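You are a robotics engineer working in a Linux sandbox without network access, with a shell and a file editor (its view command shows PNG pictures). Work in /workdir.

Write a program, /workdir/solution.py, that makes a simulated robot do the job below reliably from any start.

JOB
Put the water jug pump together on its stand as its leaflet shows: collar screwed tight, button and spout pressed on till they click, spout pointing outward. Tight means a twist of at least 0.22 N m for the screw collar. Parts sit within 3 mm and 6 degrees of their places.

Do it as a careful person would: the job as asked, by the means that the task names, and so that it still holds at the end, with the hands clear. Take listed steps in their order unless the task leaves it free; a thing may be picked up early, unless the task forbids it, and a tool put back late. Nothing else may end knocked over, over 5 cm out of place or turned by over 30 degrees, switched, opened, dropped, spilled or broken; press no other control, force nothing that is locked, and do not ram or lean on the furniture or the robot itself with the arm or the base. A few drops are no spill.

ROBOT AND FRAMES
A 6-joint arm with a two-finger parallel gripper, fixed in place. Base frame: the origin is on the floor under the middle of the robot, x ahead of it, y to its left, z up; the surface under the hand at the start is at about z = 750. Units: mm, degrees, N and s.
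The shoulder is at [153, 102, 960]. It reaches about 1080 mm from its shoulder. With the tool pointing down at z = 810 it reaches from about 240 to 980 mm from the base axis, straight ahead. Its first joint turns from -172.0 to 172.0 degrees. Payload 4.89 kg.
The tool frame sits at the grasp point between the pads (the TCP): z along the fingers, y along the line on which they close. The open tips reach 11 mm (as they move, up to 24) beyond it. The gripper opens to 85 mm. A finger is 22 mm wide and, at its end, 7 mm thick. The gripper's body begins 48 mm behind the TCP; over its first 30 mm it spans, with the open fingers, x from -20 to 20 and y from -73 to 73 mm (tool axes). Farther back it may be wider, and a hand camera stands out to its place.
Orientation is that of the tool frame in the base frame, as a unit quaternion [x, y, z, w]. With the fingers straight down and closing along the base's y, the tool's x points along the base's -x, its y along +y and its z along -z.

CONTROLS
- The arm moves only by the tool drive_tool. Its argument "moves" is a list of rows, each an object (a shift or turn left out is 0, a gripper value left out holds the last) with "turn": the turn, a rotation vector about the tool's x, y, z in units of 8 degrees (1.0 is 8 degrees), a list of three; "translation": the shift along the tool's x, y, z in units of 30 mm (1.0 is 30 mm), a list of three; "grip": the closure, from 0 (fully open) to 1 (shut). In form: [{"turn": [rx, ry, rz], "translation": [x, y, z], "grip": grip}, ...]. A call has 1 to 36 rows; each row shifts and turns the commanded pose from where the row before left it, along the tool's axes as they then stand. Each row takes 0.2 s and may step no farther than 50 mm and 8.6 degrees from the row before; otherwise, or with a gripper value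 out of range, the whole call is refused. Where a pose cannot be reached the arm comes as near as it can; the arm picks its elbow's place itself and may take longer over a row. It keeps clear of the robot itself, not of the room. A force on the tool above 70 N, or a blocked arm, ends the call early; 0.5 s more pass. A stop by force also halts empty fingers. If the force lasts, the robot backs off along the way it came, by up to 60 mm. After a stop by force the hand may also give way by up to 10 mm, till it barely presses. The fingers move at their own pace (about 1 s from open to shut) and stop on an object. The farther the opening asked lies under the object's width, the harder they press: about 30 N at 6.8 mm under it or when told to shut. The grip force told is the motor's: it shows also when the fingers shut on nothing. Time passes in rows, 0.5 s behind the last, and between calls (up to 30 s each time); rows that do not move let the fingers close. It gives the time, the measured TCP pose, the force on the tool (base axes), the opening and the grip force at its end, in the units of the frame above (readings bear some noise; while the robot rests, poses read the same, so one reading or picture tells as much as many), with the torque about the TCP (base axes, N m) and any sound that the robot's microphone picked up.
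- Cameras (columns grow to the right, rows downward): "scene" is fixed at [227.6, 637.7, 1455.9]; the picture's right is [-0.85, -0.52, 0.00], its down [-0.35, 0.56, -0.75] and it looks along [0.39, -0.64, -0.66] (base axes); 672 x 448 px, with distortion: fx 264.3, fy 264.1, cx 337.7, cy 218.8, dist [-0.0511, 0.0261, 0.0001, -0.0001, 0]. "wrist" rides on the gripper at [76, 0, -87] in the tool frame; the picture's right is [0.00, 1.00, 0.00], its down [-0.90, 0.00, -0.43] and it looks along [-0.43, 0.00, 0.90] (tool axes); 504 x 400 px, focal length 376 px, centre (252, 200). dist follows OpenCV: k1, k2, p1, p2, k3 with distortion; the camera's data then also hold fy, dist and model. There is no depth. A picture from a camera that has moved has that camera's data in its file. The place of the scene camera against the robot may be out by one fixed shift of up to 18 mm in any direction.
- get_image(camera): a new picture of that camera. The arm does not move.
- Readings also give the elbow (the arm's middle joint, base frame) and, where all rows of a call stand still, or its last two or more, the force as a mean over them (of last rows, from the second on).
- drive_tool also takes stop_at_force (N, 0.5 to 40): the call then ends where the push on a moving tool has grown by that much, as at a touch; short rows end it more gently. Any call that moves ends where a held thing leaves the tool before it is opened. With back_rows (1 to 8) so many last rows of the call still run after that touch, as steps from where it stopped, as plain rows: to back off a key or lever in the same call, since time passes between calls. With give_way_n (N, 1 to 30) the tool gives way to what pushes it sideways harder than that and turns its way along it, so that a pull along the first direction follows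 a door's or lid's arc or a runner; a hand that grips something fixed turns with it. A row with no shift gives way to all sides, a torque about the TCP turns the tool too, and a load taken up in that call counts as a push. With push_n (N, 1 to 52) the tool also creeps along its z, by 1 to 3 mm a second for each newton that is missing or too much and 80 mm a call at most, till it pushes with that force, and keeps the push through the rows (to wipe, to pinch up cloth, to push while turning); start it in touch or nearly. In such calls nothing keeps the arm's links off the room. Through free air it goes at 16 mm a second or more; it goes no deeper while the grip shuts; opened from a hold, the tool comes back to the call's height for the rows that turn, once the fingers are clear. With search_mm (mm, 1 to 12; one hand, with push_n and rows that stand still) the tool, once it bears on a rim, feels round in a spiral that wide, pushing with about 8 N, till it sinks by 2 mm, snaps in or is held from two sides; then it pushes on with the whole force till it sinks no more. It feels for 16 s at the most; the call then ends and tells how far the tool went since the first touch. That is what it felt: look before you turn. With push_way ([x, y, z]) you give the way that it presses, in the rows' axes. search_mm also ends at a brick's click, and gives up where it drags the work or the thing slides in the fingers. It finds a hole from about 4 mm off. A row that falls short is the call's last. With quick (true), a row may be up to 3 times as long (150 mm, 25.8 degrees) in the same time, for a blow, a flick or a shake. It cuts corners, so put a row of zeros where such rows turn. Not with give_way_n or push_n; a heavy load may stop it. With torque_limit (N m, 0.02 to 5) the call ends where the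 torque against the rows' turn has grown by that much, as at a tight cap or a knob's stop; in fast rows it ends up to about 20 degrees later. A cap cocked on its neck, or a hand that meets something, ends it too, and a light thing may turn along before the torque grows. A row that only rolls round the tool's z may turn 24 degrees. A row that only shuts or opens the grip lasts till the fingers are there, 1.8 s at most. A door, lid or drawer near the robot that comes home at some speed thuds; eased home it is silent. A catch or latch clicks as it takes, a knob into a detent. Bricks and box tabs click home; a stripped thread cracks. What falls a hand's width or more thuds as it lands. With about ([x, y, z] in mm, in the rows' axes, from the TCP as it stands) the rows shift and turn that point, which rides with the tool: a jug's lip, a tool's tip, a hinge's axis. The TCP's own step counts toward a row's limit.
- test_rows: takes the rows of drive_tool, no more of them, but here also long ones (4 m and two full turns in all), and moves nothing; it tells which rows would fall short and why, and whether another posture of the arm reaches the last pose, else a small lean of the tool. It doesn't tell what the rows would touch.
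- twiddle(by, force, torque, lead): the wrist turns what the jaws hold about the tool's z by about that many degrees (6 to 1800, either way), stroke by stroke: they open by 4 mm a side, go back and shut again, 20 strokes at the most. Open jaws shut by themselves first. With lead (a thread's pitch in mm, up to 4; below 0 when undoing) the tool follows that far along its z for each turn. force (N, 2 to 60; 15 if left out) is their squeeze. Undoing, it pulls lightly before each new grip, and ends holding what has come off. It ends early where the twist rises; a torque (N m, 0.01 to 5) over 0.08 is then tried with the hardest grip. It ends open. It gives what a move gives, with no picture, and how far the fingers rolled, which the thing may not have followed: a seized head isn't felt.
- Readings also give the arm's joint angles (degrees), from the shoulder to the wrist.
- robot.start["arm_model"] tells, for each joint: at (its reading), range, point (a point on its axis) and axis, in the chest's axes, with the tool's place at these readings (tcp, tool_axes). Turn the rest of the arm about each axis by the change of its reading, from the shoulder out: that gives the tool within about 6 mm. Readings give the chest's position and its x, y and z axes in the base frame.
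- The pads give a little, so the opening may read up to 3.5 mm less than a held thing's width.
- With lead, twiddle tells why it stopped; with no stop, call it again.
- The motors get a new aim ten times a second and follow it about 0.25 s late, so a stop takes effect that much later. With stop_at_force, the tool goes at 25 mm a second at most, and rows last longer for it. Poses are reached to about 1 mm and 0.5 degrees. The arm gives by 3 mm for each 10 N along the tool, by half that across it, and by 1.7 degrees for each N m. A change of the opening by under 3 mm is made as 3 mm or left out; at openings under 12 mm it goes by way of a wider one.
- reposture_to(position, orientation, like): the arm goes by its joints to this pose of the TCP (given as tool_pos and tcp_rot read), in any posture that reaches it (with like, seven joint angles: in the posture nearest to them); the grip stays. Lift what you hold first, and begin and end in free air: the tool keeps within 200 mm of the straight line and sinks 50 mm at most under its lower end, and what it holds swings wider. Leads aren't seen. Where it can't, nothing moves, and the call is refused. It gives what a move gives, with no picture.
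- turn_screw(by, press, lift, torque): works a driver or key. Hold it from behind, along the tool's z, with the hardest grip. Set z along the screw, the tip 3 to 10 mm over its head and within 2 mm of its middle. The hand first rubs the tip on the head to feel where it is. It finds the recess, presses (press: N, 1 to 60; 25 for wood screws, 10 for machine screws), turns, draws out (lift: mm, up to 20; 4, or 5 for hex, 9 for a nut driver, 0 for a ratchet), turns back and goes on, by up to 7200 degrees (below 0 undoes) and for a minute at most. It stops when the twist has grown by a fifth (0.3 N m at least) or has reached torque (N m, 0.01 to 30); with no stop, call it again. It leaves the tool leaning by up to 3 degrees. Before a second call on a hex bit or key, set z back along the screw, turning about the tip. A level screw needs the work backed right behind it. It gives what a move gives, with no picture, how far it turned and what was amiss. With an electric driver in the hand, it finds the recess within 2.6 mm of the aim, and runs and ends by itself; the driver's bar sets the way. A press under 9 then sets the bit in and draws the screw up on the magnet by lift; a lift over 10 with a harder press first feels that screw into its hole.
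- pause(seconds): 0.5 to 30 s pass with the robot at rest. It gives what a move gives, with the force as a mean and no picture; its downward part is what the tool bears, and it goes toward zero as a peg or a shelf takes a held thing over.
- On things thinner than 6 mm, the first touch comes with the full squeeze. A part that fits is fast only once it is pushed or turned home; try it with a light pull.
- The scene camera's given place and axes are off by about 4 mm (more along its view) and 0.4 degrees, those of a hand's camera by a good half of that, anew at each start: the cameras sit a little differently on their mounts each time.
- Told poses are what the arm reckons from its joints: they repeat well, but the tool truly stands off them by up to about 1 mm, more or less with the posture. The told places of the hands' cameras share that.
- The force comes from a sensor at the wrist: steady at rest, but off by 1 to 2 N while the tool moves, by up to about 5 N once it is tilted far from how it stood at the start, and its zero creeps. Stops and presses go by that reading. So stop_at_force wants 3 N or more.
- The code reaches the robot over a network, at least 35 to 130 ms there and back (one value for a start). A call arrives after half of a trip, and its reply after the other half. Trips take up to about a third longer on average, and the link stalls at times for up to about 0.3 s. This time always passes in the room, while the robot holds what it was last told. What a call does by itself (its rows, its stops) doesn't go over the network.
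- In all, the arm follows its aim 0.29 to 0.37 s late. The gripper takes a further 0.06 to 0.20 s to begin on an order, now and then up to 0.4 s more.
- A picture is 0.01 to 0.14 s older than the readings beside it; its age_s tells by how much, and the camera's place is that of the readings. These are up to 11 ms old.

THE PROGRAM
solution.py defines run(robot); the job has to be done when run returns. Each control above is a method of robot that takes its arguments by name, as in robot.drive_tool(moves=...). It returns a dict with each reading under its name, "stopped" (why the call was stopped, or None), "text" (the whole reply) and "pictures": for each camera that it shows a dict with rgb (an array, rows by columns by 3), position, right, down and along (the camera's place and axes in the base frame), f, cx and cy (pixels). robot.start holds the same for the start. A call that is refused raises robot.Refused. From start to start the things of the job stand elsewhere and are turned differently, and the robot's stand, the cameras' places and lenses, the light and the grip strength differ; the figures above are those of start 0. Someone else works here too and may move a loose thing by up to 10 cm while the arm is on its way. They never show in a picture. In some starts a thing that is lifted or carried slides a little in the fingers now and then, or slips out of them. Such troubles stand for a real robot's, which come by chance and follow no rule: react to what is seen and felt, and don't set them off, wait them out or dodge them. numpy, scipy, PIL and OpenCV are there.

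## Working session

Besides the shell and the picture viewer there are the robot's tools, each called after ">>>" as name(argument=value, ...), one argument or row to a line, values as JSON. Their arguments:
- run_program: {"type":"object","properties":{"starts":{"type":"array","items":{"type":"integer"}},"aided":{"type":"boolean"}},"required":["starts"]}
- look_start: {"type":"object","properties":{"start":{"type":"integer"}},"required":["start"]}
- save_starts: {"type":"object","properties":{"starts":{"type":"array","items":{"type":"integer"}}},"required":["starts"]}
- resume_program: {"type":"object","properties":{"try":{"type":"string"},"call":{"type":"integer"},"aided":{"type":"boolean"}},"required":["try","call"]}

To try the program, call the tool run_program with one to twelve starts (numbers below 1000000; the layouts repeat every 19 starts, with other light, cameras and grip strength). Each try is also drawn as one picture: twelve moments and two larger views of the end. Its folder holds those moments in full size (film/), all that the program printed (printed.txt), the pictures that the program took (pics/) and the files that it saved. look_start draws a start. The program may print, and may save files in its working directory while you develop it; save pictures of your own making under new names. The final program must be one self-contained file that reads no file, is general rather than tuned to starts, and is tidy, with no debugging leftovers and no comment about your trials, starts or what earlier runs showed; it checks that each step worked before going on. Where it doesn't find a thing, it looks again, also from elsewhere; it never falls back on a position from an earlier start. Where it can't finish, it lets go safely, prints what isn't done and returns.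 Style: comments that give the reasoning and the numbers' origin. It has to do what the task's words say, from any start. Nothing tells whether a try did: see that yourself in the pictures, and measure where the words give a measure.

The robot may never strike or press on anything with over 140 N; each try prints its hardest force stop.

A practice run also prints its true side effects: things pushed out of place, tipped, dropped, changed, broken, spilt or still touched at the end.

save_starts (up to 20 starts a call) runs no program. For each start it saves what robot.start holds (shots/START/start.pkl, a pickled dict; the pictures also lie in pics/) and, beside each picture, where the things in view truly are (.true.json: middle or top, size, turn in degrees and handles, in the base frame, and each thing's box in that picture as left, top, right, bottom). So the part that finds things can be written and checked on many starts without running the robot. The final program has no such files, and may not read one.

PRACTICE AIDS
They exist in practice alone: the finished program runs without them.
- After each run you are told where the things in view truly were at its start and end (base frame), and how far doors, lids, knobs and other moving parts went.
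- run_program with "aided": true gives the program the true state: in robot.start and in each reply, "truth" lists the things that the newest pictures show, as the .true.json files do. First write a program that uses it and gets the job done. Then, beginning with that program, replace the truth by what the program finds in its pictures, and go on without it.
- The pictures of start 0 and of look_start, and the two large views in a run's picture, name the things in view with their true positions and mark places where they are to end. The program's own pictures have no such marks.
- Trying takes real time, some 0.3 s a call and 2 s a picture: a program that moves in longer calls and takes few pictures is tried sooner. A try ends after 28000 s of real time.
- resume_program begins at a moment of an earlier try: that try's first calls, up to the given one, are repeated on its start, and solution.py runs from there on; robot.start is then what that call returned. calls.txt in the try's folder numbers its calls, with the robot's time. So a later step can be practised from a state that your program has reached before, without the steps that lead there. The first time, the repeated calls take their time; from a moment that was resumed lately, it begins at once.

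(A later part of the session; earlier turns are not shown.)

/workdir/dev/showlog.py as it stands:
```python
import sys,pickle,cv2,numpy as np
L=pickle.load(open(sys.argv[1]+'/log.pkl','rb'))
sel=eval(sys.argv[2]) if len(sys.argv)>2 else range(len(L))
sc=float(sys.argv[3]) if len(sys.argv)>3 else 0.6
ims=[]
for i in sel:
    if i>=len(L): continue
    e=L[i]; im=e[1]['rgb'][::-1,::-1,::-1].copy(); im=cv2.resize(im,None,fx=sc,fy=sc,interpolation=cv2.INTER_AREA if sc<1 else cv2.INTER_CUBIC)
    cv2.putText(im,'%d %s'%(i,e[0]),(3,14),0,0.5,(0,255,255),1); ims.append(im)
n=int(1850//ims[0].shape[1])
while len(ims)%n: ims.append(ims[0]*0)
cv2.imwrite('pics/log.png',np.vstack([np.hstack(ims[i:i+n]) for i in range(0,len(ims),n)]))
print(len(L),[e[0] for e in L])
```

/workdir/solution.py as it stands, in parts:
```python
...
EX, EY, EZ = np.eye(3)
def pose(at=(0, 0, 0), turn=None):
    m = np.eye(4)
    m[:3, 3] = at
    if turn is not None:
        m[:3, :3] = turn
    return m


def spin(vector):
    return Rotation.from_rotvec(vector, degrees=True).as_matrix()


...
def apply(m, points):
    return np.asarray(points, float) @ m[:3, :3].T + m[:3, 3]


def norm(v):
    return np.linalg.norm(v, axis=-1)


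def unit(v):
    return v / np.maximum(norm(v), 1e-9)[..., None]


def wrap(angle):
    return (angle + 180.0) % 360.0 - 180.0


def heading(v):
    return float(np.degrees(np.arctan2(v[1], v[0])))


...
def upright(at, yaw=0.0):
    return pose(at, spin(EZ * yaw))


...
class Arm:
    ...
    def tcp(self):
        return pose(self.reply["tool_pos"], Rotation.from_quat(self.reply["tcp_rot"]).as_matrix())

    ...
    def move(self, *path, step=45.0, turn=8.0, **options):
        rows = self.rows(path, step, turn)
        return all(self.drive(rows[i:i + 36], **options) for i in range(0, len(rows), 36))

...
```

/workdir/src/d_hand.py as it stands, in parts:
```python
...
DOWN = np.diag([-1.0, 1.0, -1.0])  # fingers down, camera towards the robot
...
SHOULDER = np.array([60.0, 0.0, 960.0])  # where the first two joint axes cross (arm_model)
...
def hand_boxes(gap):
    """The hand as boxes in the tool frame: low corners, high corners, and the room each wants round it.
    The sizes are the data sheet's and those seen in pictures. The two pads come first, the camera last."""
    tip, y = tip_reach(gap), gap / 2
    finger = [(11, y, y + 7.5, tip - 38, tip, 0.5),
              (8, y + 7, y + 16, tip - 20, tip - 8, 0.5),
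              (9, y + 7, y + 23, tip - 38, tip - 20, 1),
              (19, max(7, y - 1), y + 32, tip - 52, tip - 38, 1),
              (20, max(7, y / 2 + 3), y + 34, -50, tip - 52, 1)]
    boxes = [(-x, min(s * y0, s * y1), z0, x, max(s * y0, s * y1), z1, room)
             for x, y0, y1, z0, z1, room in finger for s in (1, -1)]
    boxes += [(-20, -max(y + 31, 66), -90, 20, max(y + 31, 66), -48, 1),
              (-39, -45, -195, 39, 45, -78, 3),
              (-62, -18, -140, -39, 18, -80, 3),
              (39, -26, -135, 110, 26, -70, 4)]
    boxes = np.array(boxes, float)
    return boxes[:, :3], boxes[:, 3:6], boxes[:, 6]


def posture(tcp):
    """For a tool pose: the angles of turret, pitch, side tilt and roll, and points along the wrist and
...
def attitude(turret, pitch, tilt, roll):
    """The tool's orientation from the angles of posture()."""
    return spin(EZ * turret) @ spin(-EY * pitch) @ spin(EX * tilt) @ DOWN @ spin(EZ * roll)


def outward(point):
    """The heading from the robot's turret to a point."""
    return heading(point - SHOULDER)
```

View /workdir/pics/o.png

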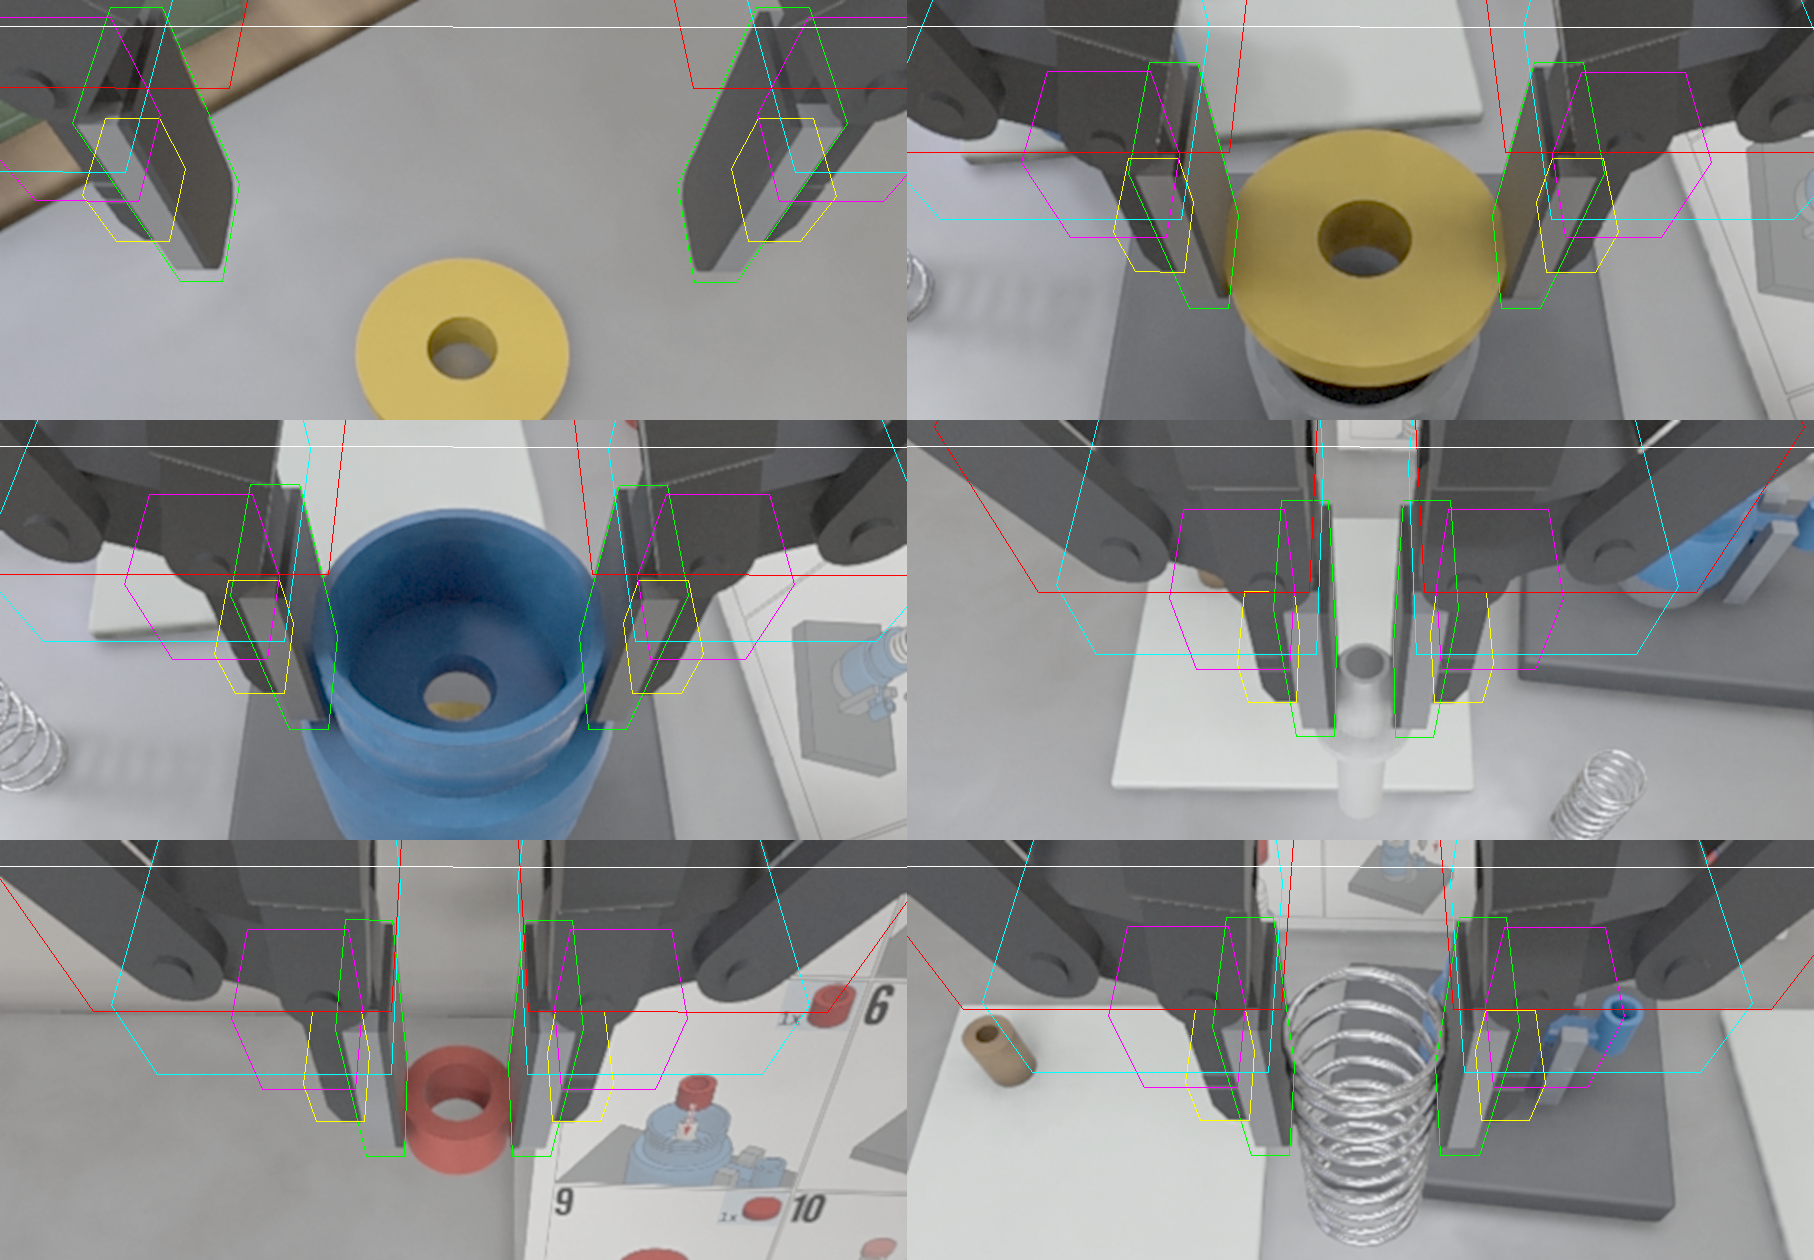

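```bash
cd /workdir && sed -i 's/(20, max(7, y \/ 2 + 3), y + 34, -50, tip - 52, 1)\]/(20, max(7, y \/ 2 + 3), min(y + 44, 73), -50, tip - 52, 1)]/; s/boxes += \[(-20, -max(y + 31, 66), -90, 20, max(y + 31, 66), -48, 1),/boxes += [(-20, -73, -90, 20, 73, -48, 1),/' src/d_hand.py && cat > dev/collect.py <<'E'
import pickle
MOUNT=pose((77.05,-0.15,-86.25),np.array([[0,1,0],[-0.9024,0,-0.4309],[-0.4309,0,0.9024]]).T)
def sight(point,distance,turn=0,lean=0):
    R=spin(EZ*outward(point))@spin(-EY*lean)@spin(EZ*turn)@DOWN
    return pose(point,R)@pose(-apply(MOUNT,distance*unit(np.array([0,-0.1,1.]))))
def glide(a,goal):
    A,B=posture(a.aim)[0],posture(goal)[0]; p,q=a.aim[:3,3]-SHOULDER,goal[:3,3]-SHOULDER
    path=[]
    for s in np.linspace(0,1,6)[1:]:
        az=heading(p)+s*wrap(heading(q)-heading(p)); r=norm(p[:2])*(1-s)+s*norm(q[:2])
        path.append(pose(SHOULDER+spin(EZ*az)@[r,0,p[2]*(1-s)+s*q[2]],attitude(*(A+s*(B-A)))))
    if not a.move(*path): print('STOP',a.reply['stopped'])
def run(robot):
    a=Arm(robot); log=[]; truth={}
    def look(tag):
        r=robot.get_image(camera='wrist'); truth.update({t['name']:t for t in r['truth']}); log.append((tag,r['pictures']['wrist'],a.gap,r['truth']))
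    az=outward(a.tcp[:3,3])
    for d in (0,30,-30):
        glide(a,pose(SHOULDER+spin(EZ*(az+d))@[420,0,120],spin(EZ*(az+d))@spin(-EY*33)@DOWN)); look('first')
        if 'pump leaflet' in truth and abs(wrap(outward(np.array(truth['pump leaflet']['centre']))-az-d))<25: break
    t=truth['pump leaflet']; F=upright((*t['centre'][:2],750),t['yaw']+90)
    for x,ys in ((-370,(400,200,0,-200,-400)),(-150,(-380,-190,0,190,380))):
        for y in ys:
            P=apply(F,(x,y,0))
            for lean in (0,10,20,30,40):
                G=sight(P,390,0,lean)
                if posture(G): break
            print(x,y,lean,G[:3,3].round()); glide(a,G); look('survey')
    t=truth['pump stand']; T=upright((*t['centre'][:2],750),t['yaw'])@pose((-15.2,0,0))
    glide(a,sight(T[:3,3]+[0,0,200],200))
    for d,y in ((300,0),(190,0),(190,65),(190,-65)):
        glide(a,sight(T[:3,3]+[0,0,50],d,y)); look('cal')
    pickle.dump(log,open('log.pkl','wb'))
E
cat src/[a-f]_*.py dev/collect.py > solution.py
```

```text
(no output)
```

>>> run_program(
  starts=[18,7],
  aided=true,
)

```text
start 18: the program crashed; ended at 7 s after 6 calls; force stops 0; side effects: none; picture: runs/019_start18/film.png
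truly, at the start (base frame, mm): pump stand middle [606.0, 75.0, 790.0], turned -92.0 degrees; neck bung middle [741.0, 451.0, 758.0], turned 156.0 degrees; pump body middle [669.0, 328.0, 786.0], turned -5.0 degrees; riser tube middle [366.0, 259.0, 784.0], turned 101.0 degrees; valve ring middle [525.0, 223.0, 761.0], turned 98.0 degrees; pump spring middle [729.0, 147.0, 782.0], turned 75.0 degrees; pump bellows middle [757.0, -66.0, 782.0], turned 107.0 degrees; screw collar middle [607.0, -211.0, 768.0], turned -65.0 degrees; press button middle [467.0, -330.0, 759.0], turned 38.0 degrees; pump spout middle [670.0, -199.0, 808.0], turned -90.0 degrees; pump parts board middle [629.0, 309.0, 770.0], turned -87.0 degrees
truly, at the end (base frame, mm): pump stand middle [606.0, 75.0, 790.0], turned -92.0 degrees; neck bung middle [741.0, 451.0, 758.0], turned 156.0 degrees; pump body middle [669.0, 328.0, 786.0], turned -5.0 degrees; riser tube middle [366.0, 259.0, 784.0], turned 101.0 degrees; valve ring middle [525.0, 223.0, 761.0], turned 98.0 degrees; pump spring middle [729.0, 147.0, 782.0], turned 75.0 degrees; pump bellows middle [757.0, -66.0, 782.0], turned 107.0 degrees; screw collar middle [607.0, -211.0, 768.0], turned -65.0 degrees; press button middle [467.0, -330.0, 759.0], turned 38.0 degrees; pump spout middle [670.0, -199.0, 808.0], turned -90.0 degrees; spout board middle [615.0, -165.0, 764.0], turned -90.0 degrees
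Traceback (most recent call last):
  File "solution.py", line 481, in run
    t=truth['pump leaflet']; F=upright((*t['centre'][:2],750),t['yaw']+90)
      ~~~~~^^^^^^^^^^^^^^^^
KeyError: 'pump leaflet'

start 7: the program crashed; ended at 6 s after 6 calls; force stops 0; side effects: none; picture: runs/019_start7/film.png
truly, at the start (base frame, mm): pump stand middle [731.0, 333.0, 790.0], turned -37.0 degrees; neck bung middle [503.0, 253.0, 758.0], turned 140.0 degrees; pump body middle [401.0, 464.0, 783.0], turned -61.0 degrees; riser tube middle [493.0, 666.0, 784.0], turned 103.0 degrees; valve ring middle [414.0, 573.0, 757.0], turned 60.0 degrees; pump spring middle [548.0, 523.0, 790.0], turned -59.0 degrees; pump bellows middle [815.0, 75.0, 790.0], turned -155.0 degrees; screw collar middle [744.0, 116.0, 764.0], turned -55.0 degrees; press button middle [604.0, 236.0, 759.0], turned -146.0 degrees; pump spout middle [961.0, 149.0, 808.0], turned -40.0 degrees
truly, at the end (base frame, mm): pump stand middle [731.0, 333.0, 790.0], turned -37.0 degrees; neck bung middle [503.0, 253.0, 758.0], turned 140.0 degrees; pump body middle [401.0, 464.0, 783.0], turned -61.0 degrees; riser tube middle [493.0, 666.0, 784.0], turned 103.0 degrees; valve ring middle [414.0, 573.0, 757.0], turned 60.0 degrees; pump spring middle [548.0, 523.0, 790.0], turned -59.0 degrees; pump bellows middle [815.0, 75.0, 790.0], turned -155.0 degrees; screw collar middle [744.0, 116.0, 764.0], turned -55.0 degrees; press button middle [604.0, 236.0, 759.0], turned -146.0 degrees; pump spout middle [961.0, 149.0, 808.0], turned -40.0 degrees
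Traceback (most recent call last):
  File "solution.py", line 481, in run
    t=truth['pump leaflet']; F=upright((*t['centre'][:2],750),t['yaw']+90)
      ~~~~~^^^^^^^^^^^^^^^^
KeyError: 'pump leaflet'
```

```bash
cd /workdir; python3 dev/showlog.py runs/019_start18 "range(20)" 0.73
```

```text
Traceback (most recent call last):
  File "/workdir/dev/showlog.py", line 2, in <module>
    L=pickle.load(open(sys.argv[1]+'/log.pkl','rb'))
                  ~~~~^^^^^^^^^^^^^^^^^^^^^^^^^^^^^
FileNotFoundError: [Errno 2] No such file or directory: 'runs/019_start18/log.pkl'
```

View /workdir/pics/log.png

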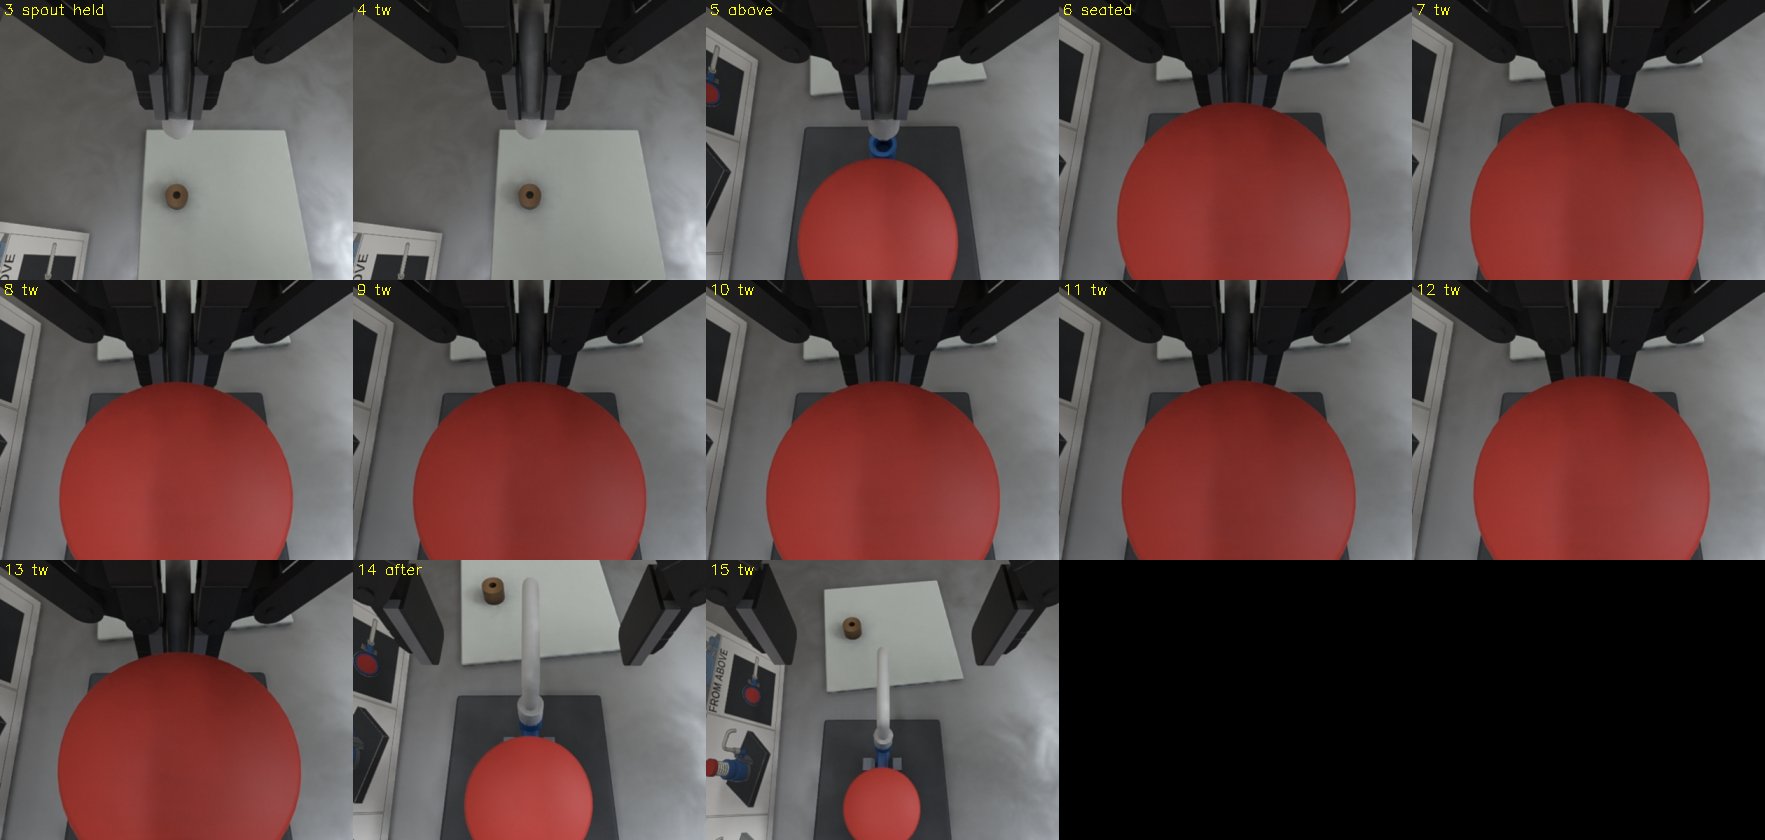

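```bash
cd /workdir && cat runs/019_start18/printed.txt | head -5; python3 - <<'E'
s=open('/workdir/dev/collect.py').read()
s=s.replace("log=[]; truth={}","log=[]; truth={t['name']:t for t in robot.start['truth']}")
s=s.replace("if 'pump leaflet' in truth and abs(wrap(outward(np.array(truth['pump leaflet']['centre']))-az-d))<25: break","if abs(wrap(outward(np.array(truth['pump stand']['centre']))-az-d))<25: break")
s=s.replace("t=truth['pump leaflet']; F=upright((*t['centre'][:2],750),t['yaw']+90)","F=upright((*truth['pump stand']['centre'][:2],750),truth['pump spout']['yaw']+90)@pose((228,0,0))")
open('/workdir/dev/collect.py','w').write(s)
E
cat src/[a-f]_*.py dev/collect.py > solution.py
```

```text
Traceback (most recent call last):
```

>>> run_program(
  starts=[18,7],
  aided=true,
)

```text
start 18: the program ran to its end; ended at 36 s after 31 calls; force stops 0; side effects: none; picture: runs/020_start18/film.png
truly, at the start (base frame, mm): pump stand middle [606.0, 75.0, 790.0], turned -92.0 degrees; neck bung middle [741.0, 451.0, 758.0], turned 156.0 degrees; pump body middle [669.0, 328.0, 786.0], turned -5.0 degrees; riser tube middle [366.0, 259.0, 784.0], turned 101.0 degrees; valve ring middle [525.0, 223.0, 761.0], turned 98.0 degrees; pump spring middle [729.0, 147.0, 782.0], turned 75.0 degrees; pump bellows middle [757.0, -66.0, 782.0], turned 107.0 degrees; screw collar middle [607.0, -211.0, 768.0], turned -65.0 degrees; press button middle [467.0, -330.0, 759.0], turned 38.0 degrees; pump spout middle [670.0, -199.0, 808.0], turned -90.0 degrees; pump parts board middle [629.0, 309.0, 770.0], turned -87.0 degrees
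truly, at the end (base frame, mm): pump stand middle [606.0, 75.0, 790.0], turned -92.0 degrees; neck bung middle [741.0, 451.0, 758.0], turned 156.0 degrees; pump body middle [669.0, 328.0, 786.0], turned -5.0 degrees; riser tube middle [366.0, 259.0, 784.0], turned 101.0 degrees; valve ring middle [525.0, 223.0, 761.0], turned 98.0 degrees; pump spring middle [729.0, 147.0, 782.0], turned 75.0 degrees; pump bellows middle [757.0, -66.0, 782.0], turned 107.0 degrees; screw collar middle [607.0, -211.0, 768.0], turned -65.0 degrees; press button middle [467.0, -330.0, 759.0], turned 38.0 degrees; pump spout middle [670.0, -199.0, 808.0], turned -90.0 degrees; pump leaflet middle [867.0, 73.0, 883.0], turned -89.0 degrees; pump parts board middle [629.0, 309.0, 770.0], turned -87.0 degrees; spout board middle [615.0, -165.0, 764.0], turned -90.0 degrees
-370 400 0 [ 428.  433. 1031.]
-370 200 0 [ 418.  244. 1031.]
-370 0 0 [ 410.   65. 1031.]
-370 -200 0 [ 411. -109. 1031.]
-370 -400 0 [ 421. -290. 1031.]
-150 -380 0 [ 635. -281. 1031.]
-150 -190 0 [ 630. -105. 1031.]
-150 0 0 [ 629.   69. 1031.]
-150 190 0 [ 633.  244. 1031.]
-150 380 0 [ 639.  423. 1031.]

start 7: the program ran to its end; ended at 36 s after 31 calls; force stops 0; side effects: none; picture: runs/020_start7/film.png
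truly, at the start (base frame, mm): pump stand middle [731.0, 333.0, 790.0], turned -37.0 degrees; neck bung middle [503.0, 253.0, 758.0], turned 140.0 degrees; pump body middle [401.0, 464.0, 783.0], turned -61.0 degrees; riser tube middle [493.0, 666.0, 784.0], turned 103.0 degrees; valve ring middle [414.0, 573.0, 757.0], turned 60.0 degrees; pump spring middle [548.0, 523.0, 790.0], turned -59.0 degrees; pump bellows middle [815.0, 75.0, 790.0], turned -155.0 degrees; screw collar middle [744.0, 116.0, 764.0], turned -55.0 degrees; press button middle [604.0, 236.0, 759.0], turned -146.0 degrees; pump spout middle [961.0, 149.0, 808.0], turned -40.0 degrees
truly, at the end (base frame, mm): pump stand middle [731.0, 333.0, 790.0], turned -37.0 degrees; neck bung middle [503.0, 253.0, 758.0], turned 140.0 degrees; pump body middle [401.0, 464.0, 783.0], turned -61.0 degrees; riser tube middle [493.0, 666.0, 784.0], turned 103.0 degrees; valve ring middle [414.0, 573.0, 757.0], turned 60.0 degrees; pump spring middle [548.0, 523.0, 790.0], turned -59.0 degrees; pump bellows middle [815.0, 75.0, 790.0], turned -155.0 degrees; screw collar middle [744.0, 116.0, 764.0], turned -55.0 degrees; press button middle [604.0, 236.0, 759.0], turned -146.0 degrees; pump spout middle [961.0, 149.0, 808.0], turned -40.0 degrees; pump leaflet middle [845.0, 503.0, 883.0], turned -45.0 degrees; pump parts board middle [549.0, 478.0, 770.0], turned -49.0 degrees; spout board middle [899.0, 129.0, 764.0], turned -40.0 degrees
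-370 400 0 [ 306.  433. 1031.]
-370 200 0 [ 444.  318. 1031.]
-370 0 0 [ 588.  204. 1031.]
-370 -200 0 [ 738.   89. 1031.]
-370 -400 0 [ 891.  -31. 1031.]
-150 -380 20 [926. 127. 995.]
-150 -190 0 [ 874.  254. 1031.]
-150 0 0 [ 733.  367. 1031.]
-150 190 0 [ 594.  478. 1031.]
-150 380 0 [ 459.  591. 1031.]
```

```bash
cd /workdir; python3 dev/showlog.py runs/020_start18 "range(20)" 0.73
```

```text
15 ['first', 'survey', 'survey', 'survey', 'survey', 'survey', 'survey', 'survey', 'survey', 'survey', 'survey', 'cal', 'cal', 'cal', 'cal']
```

View /workdir/pics/log.png

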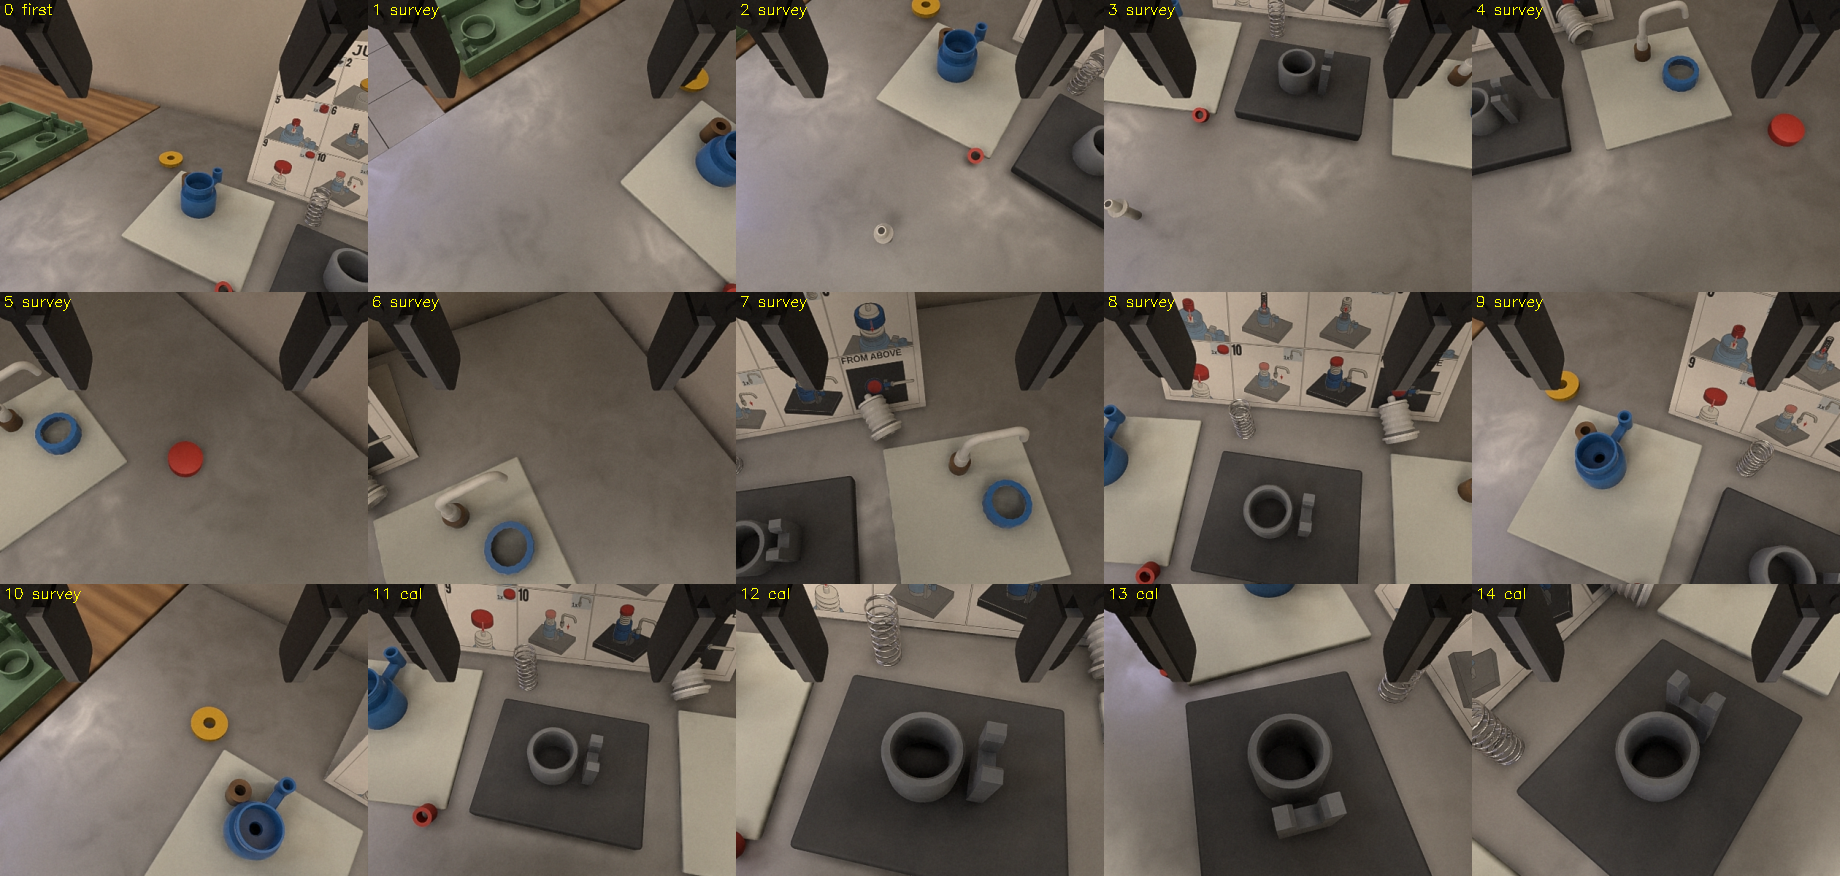

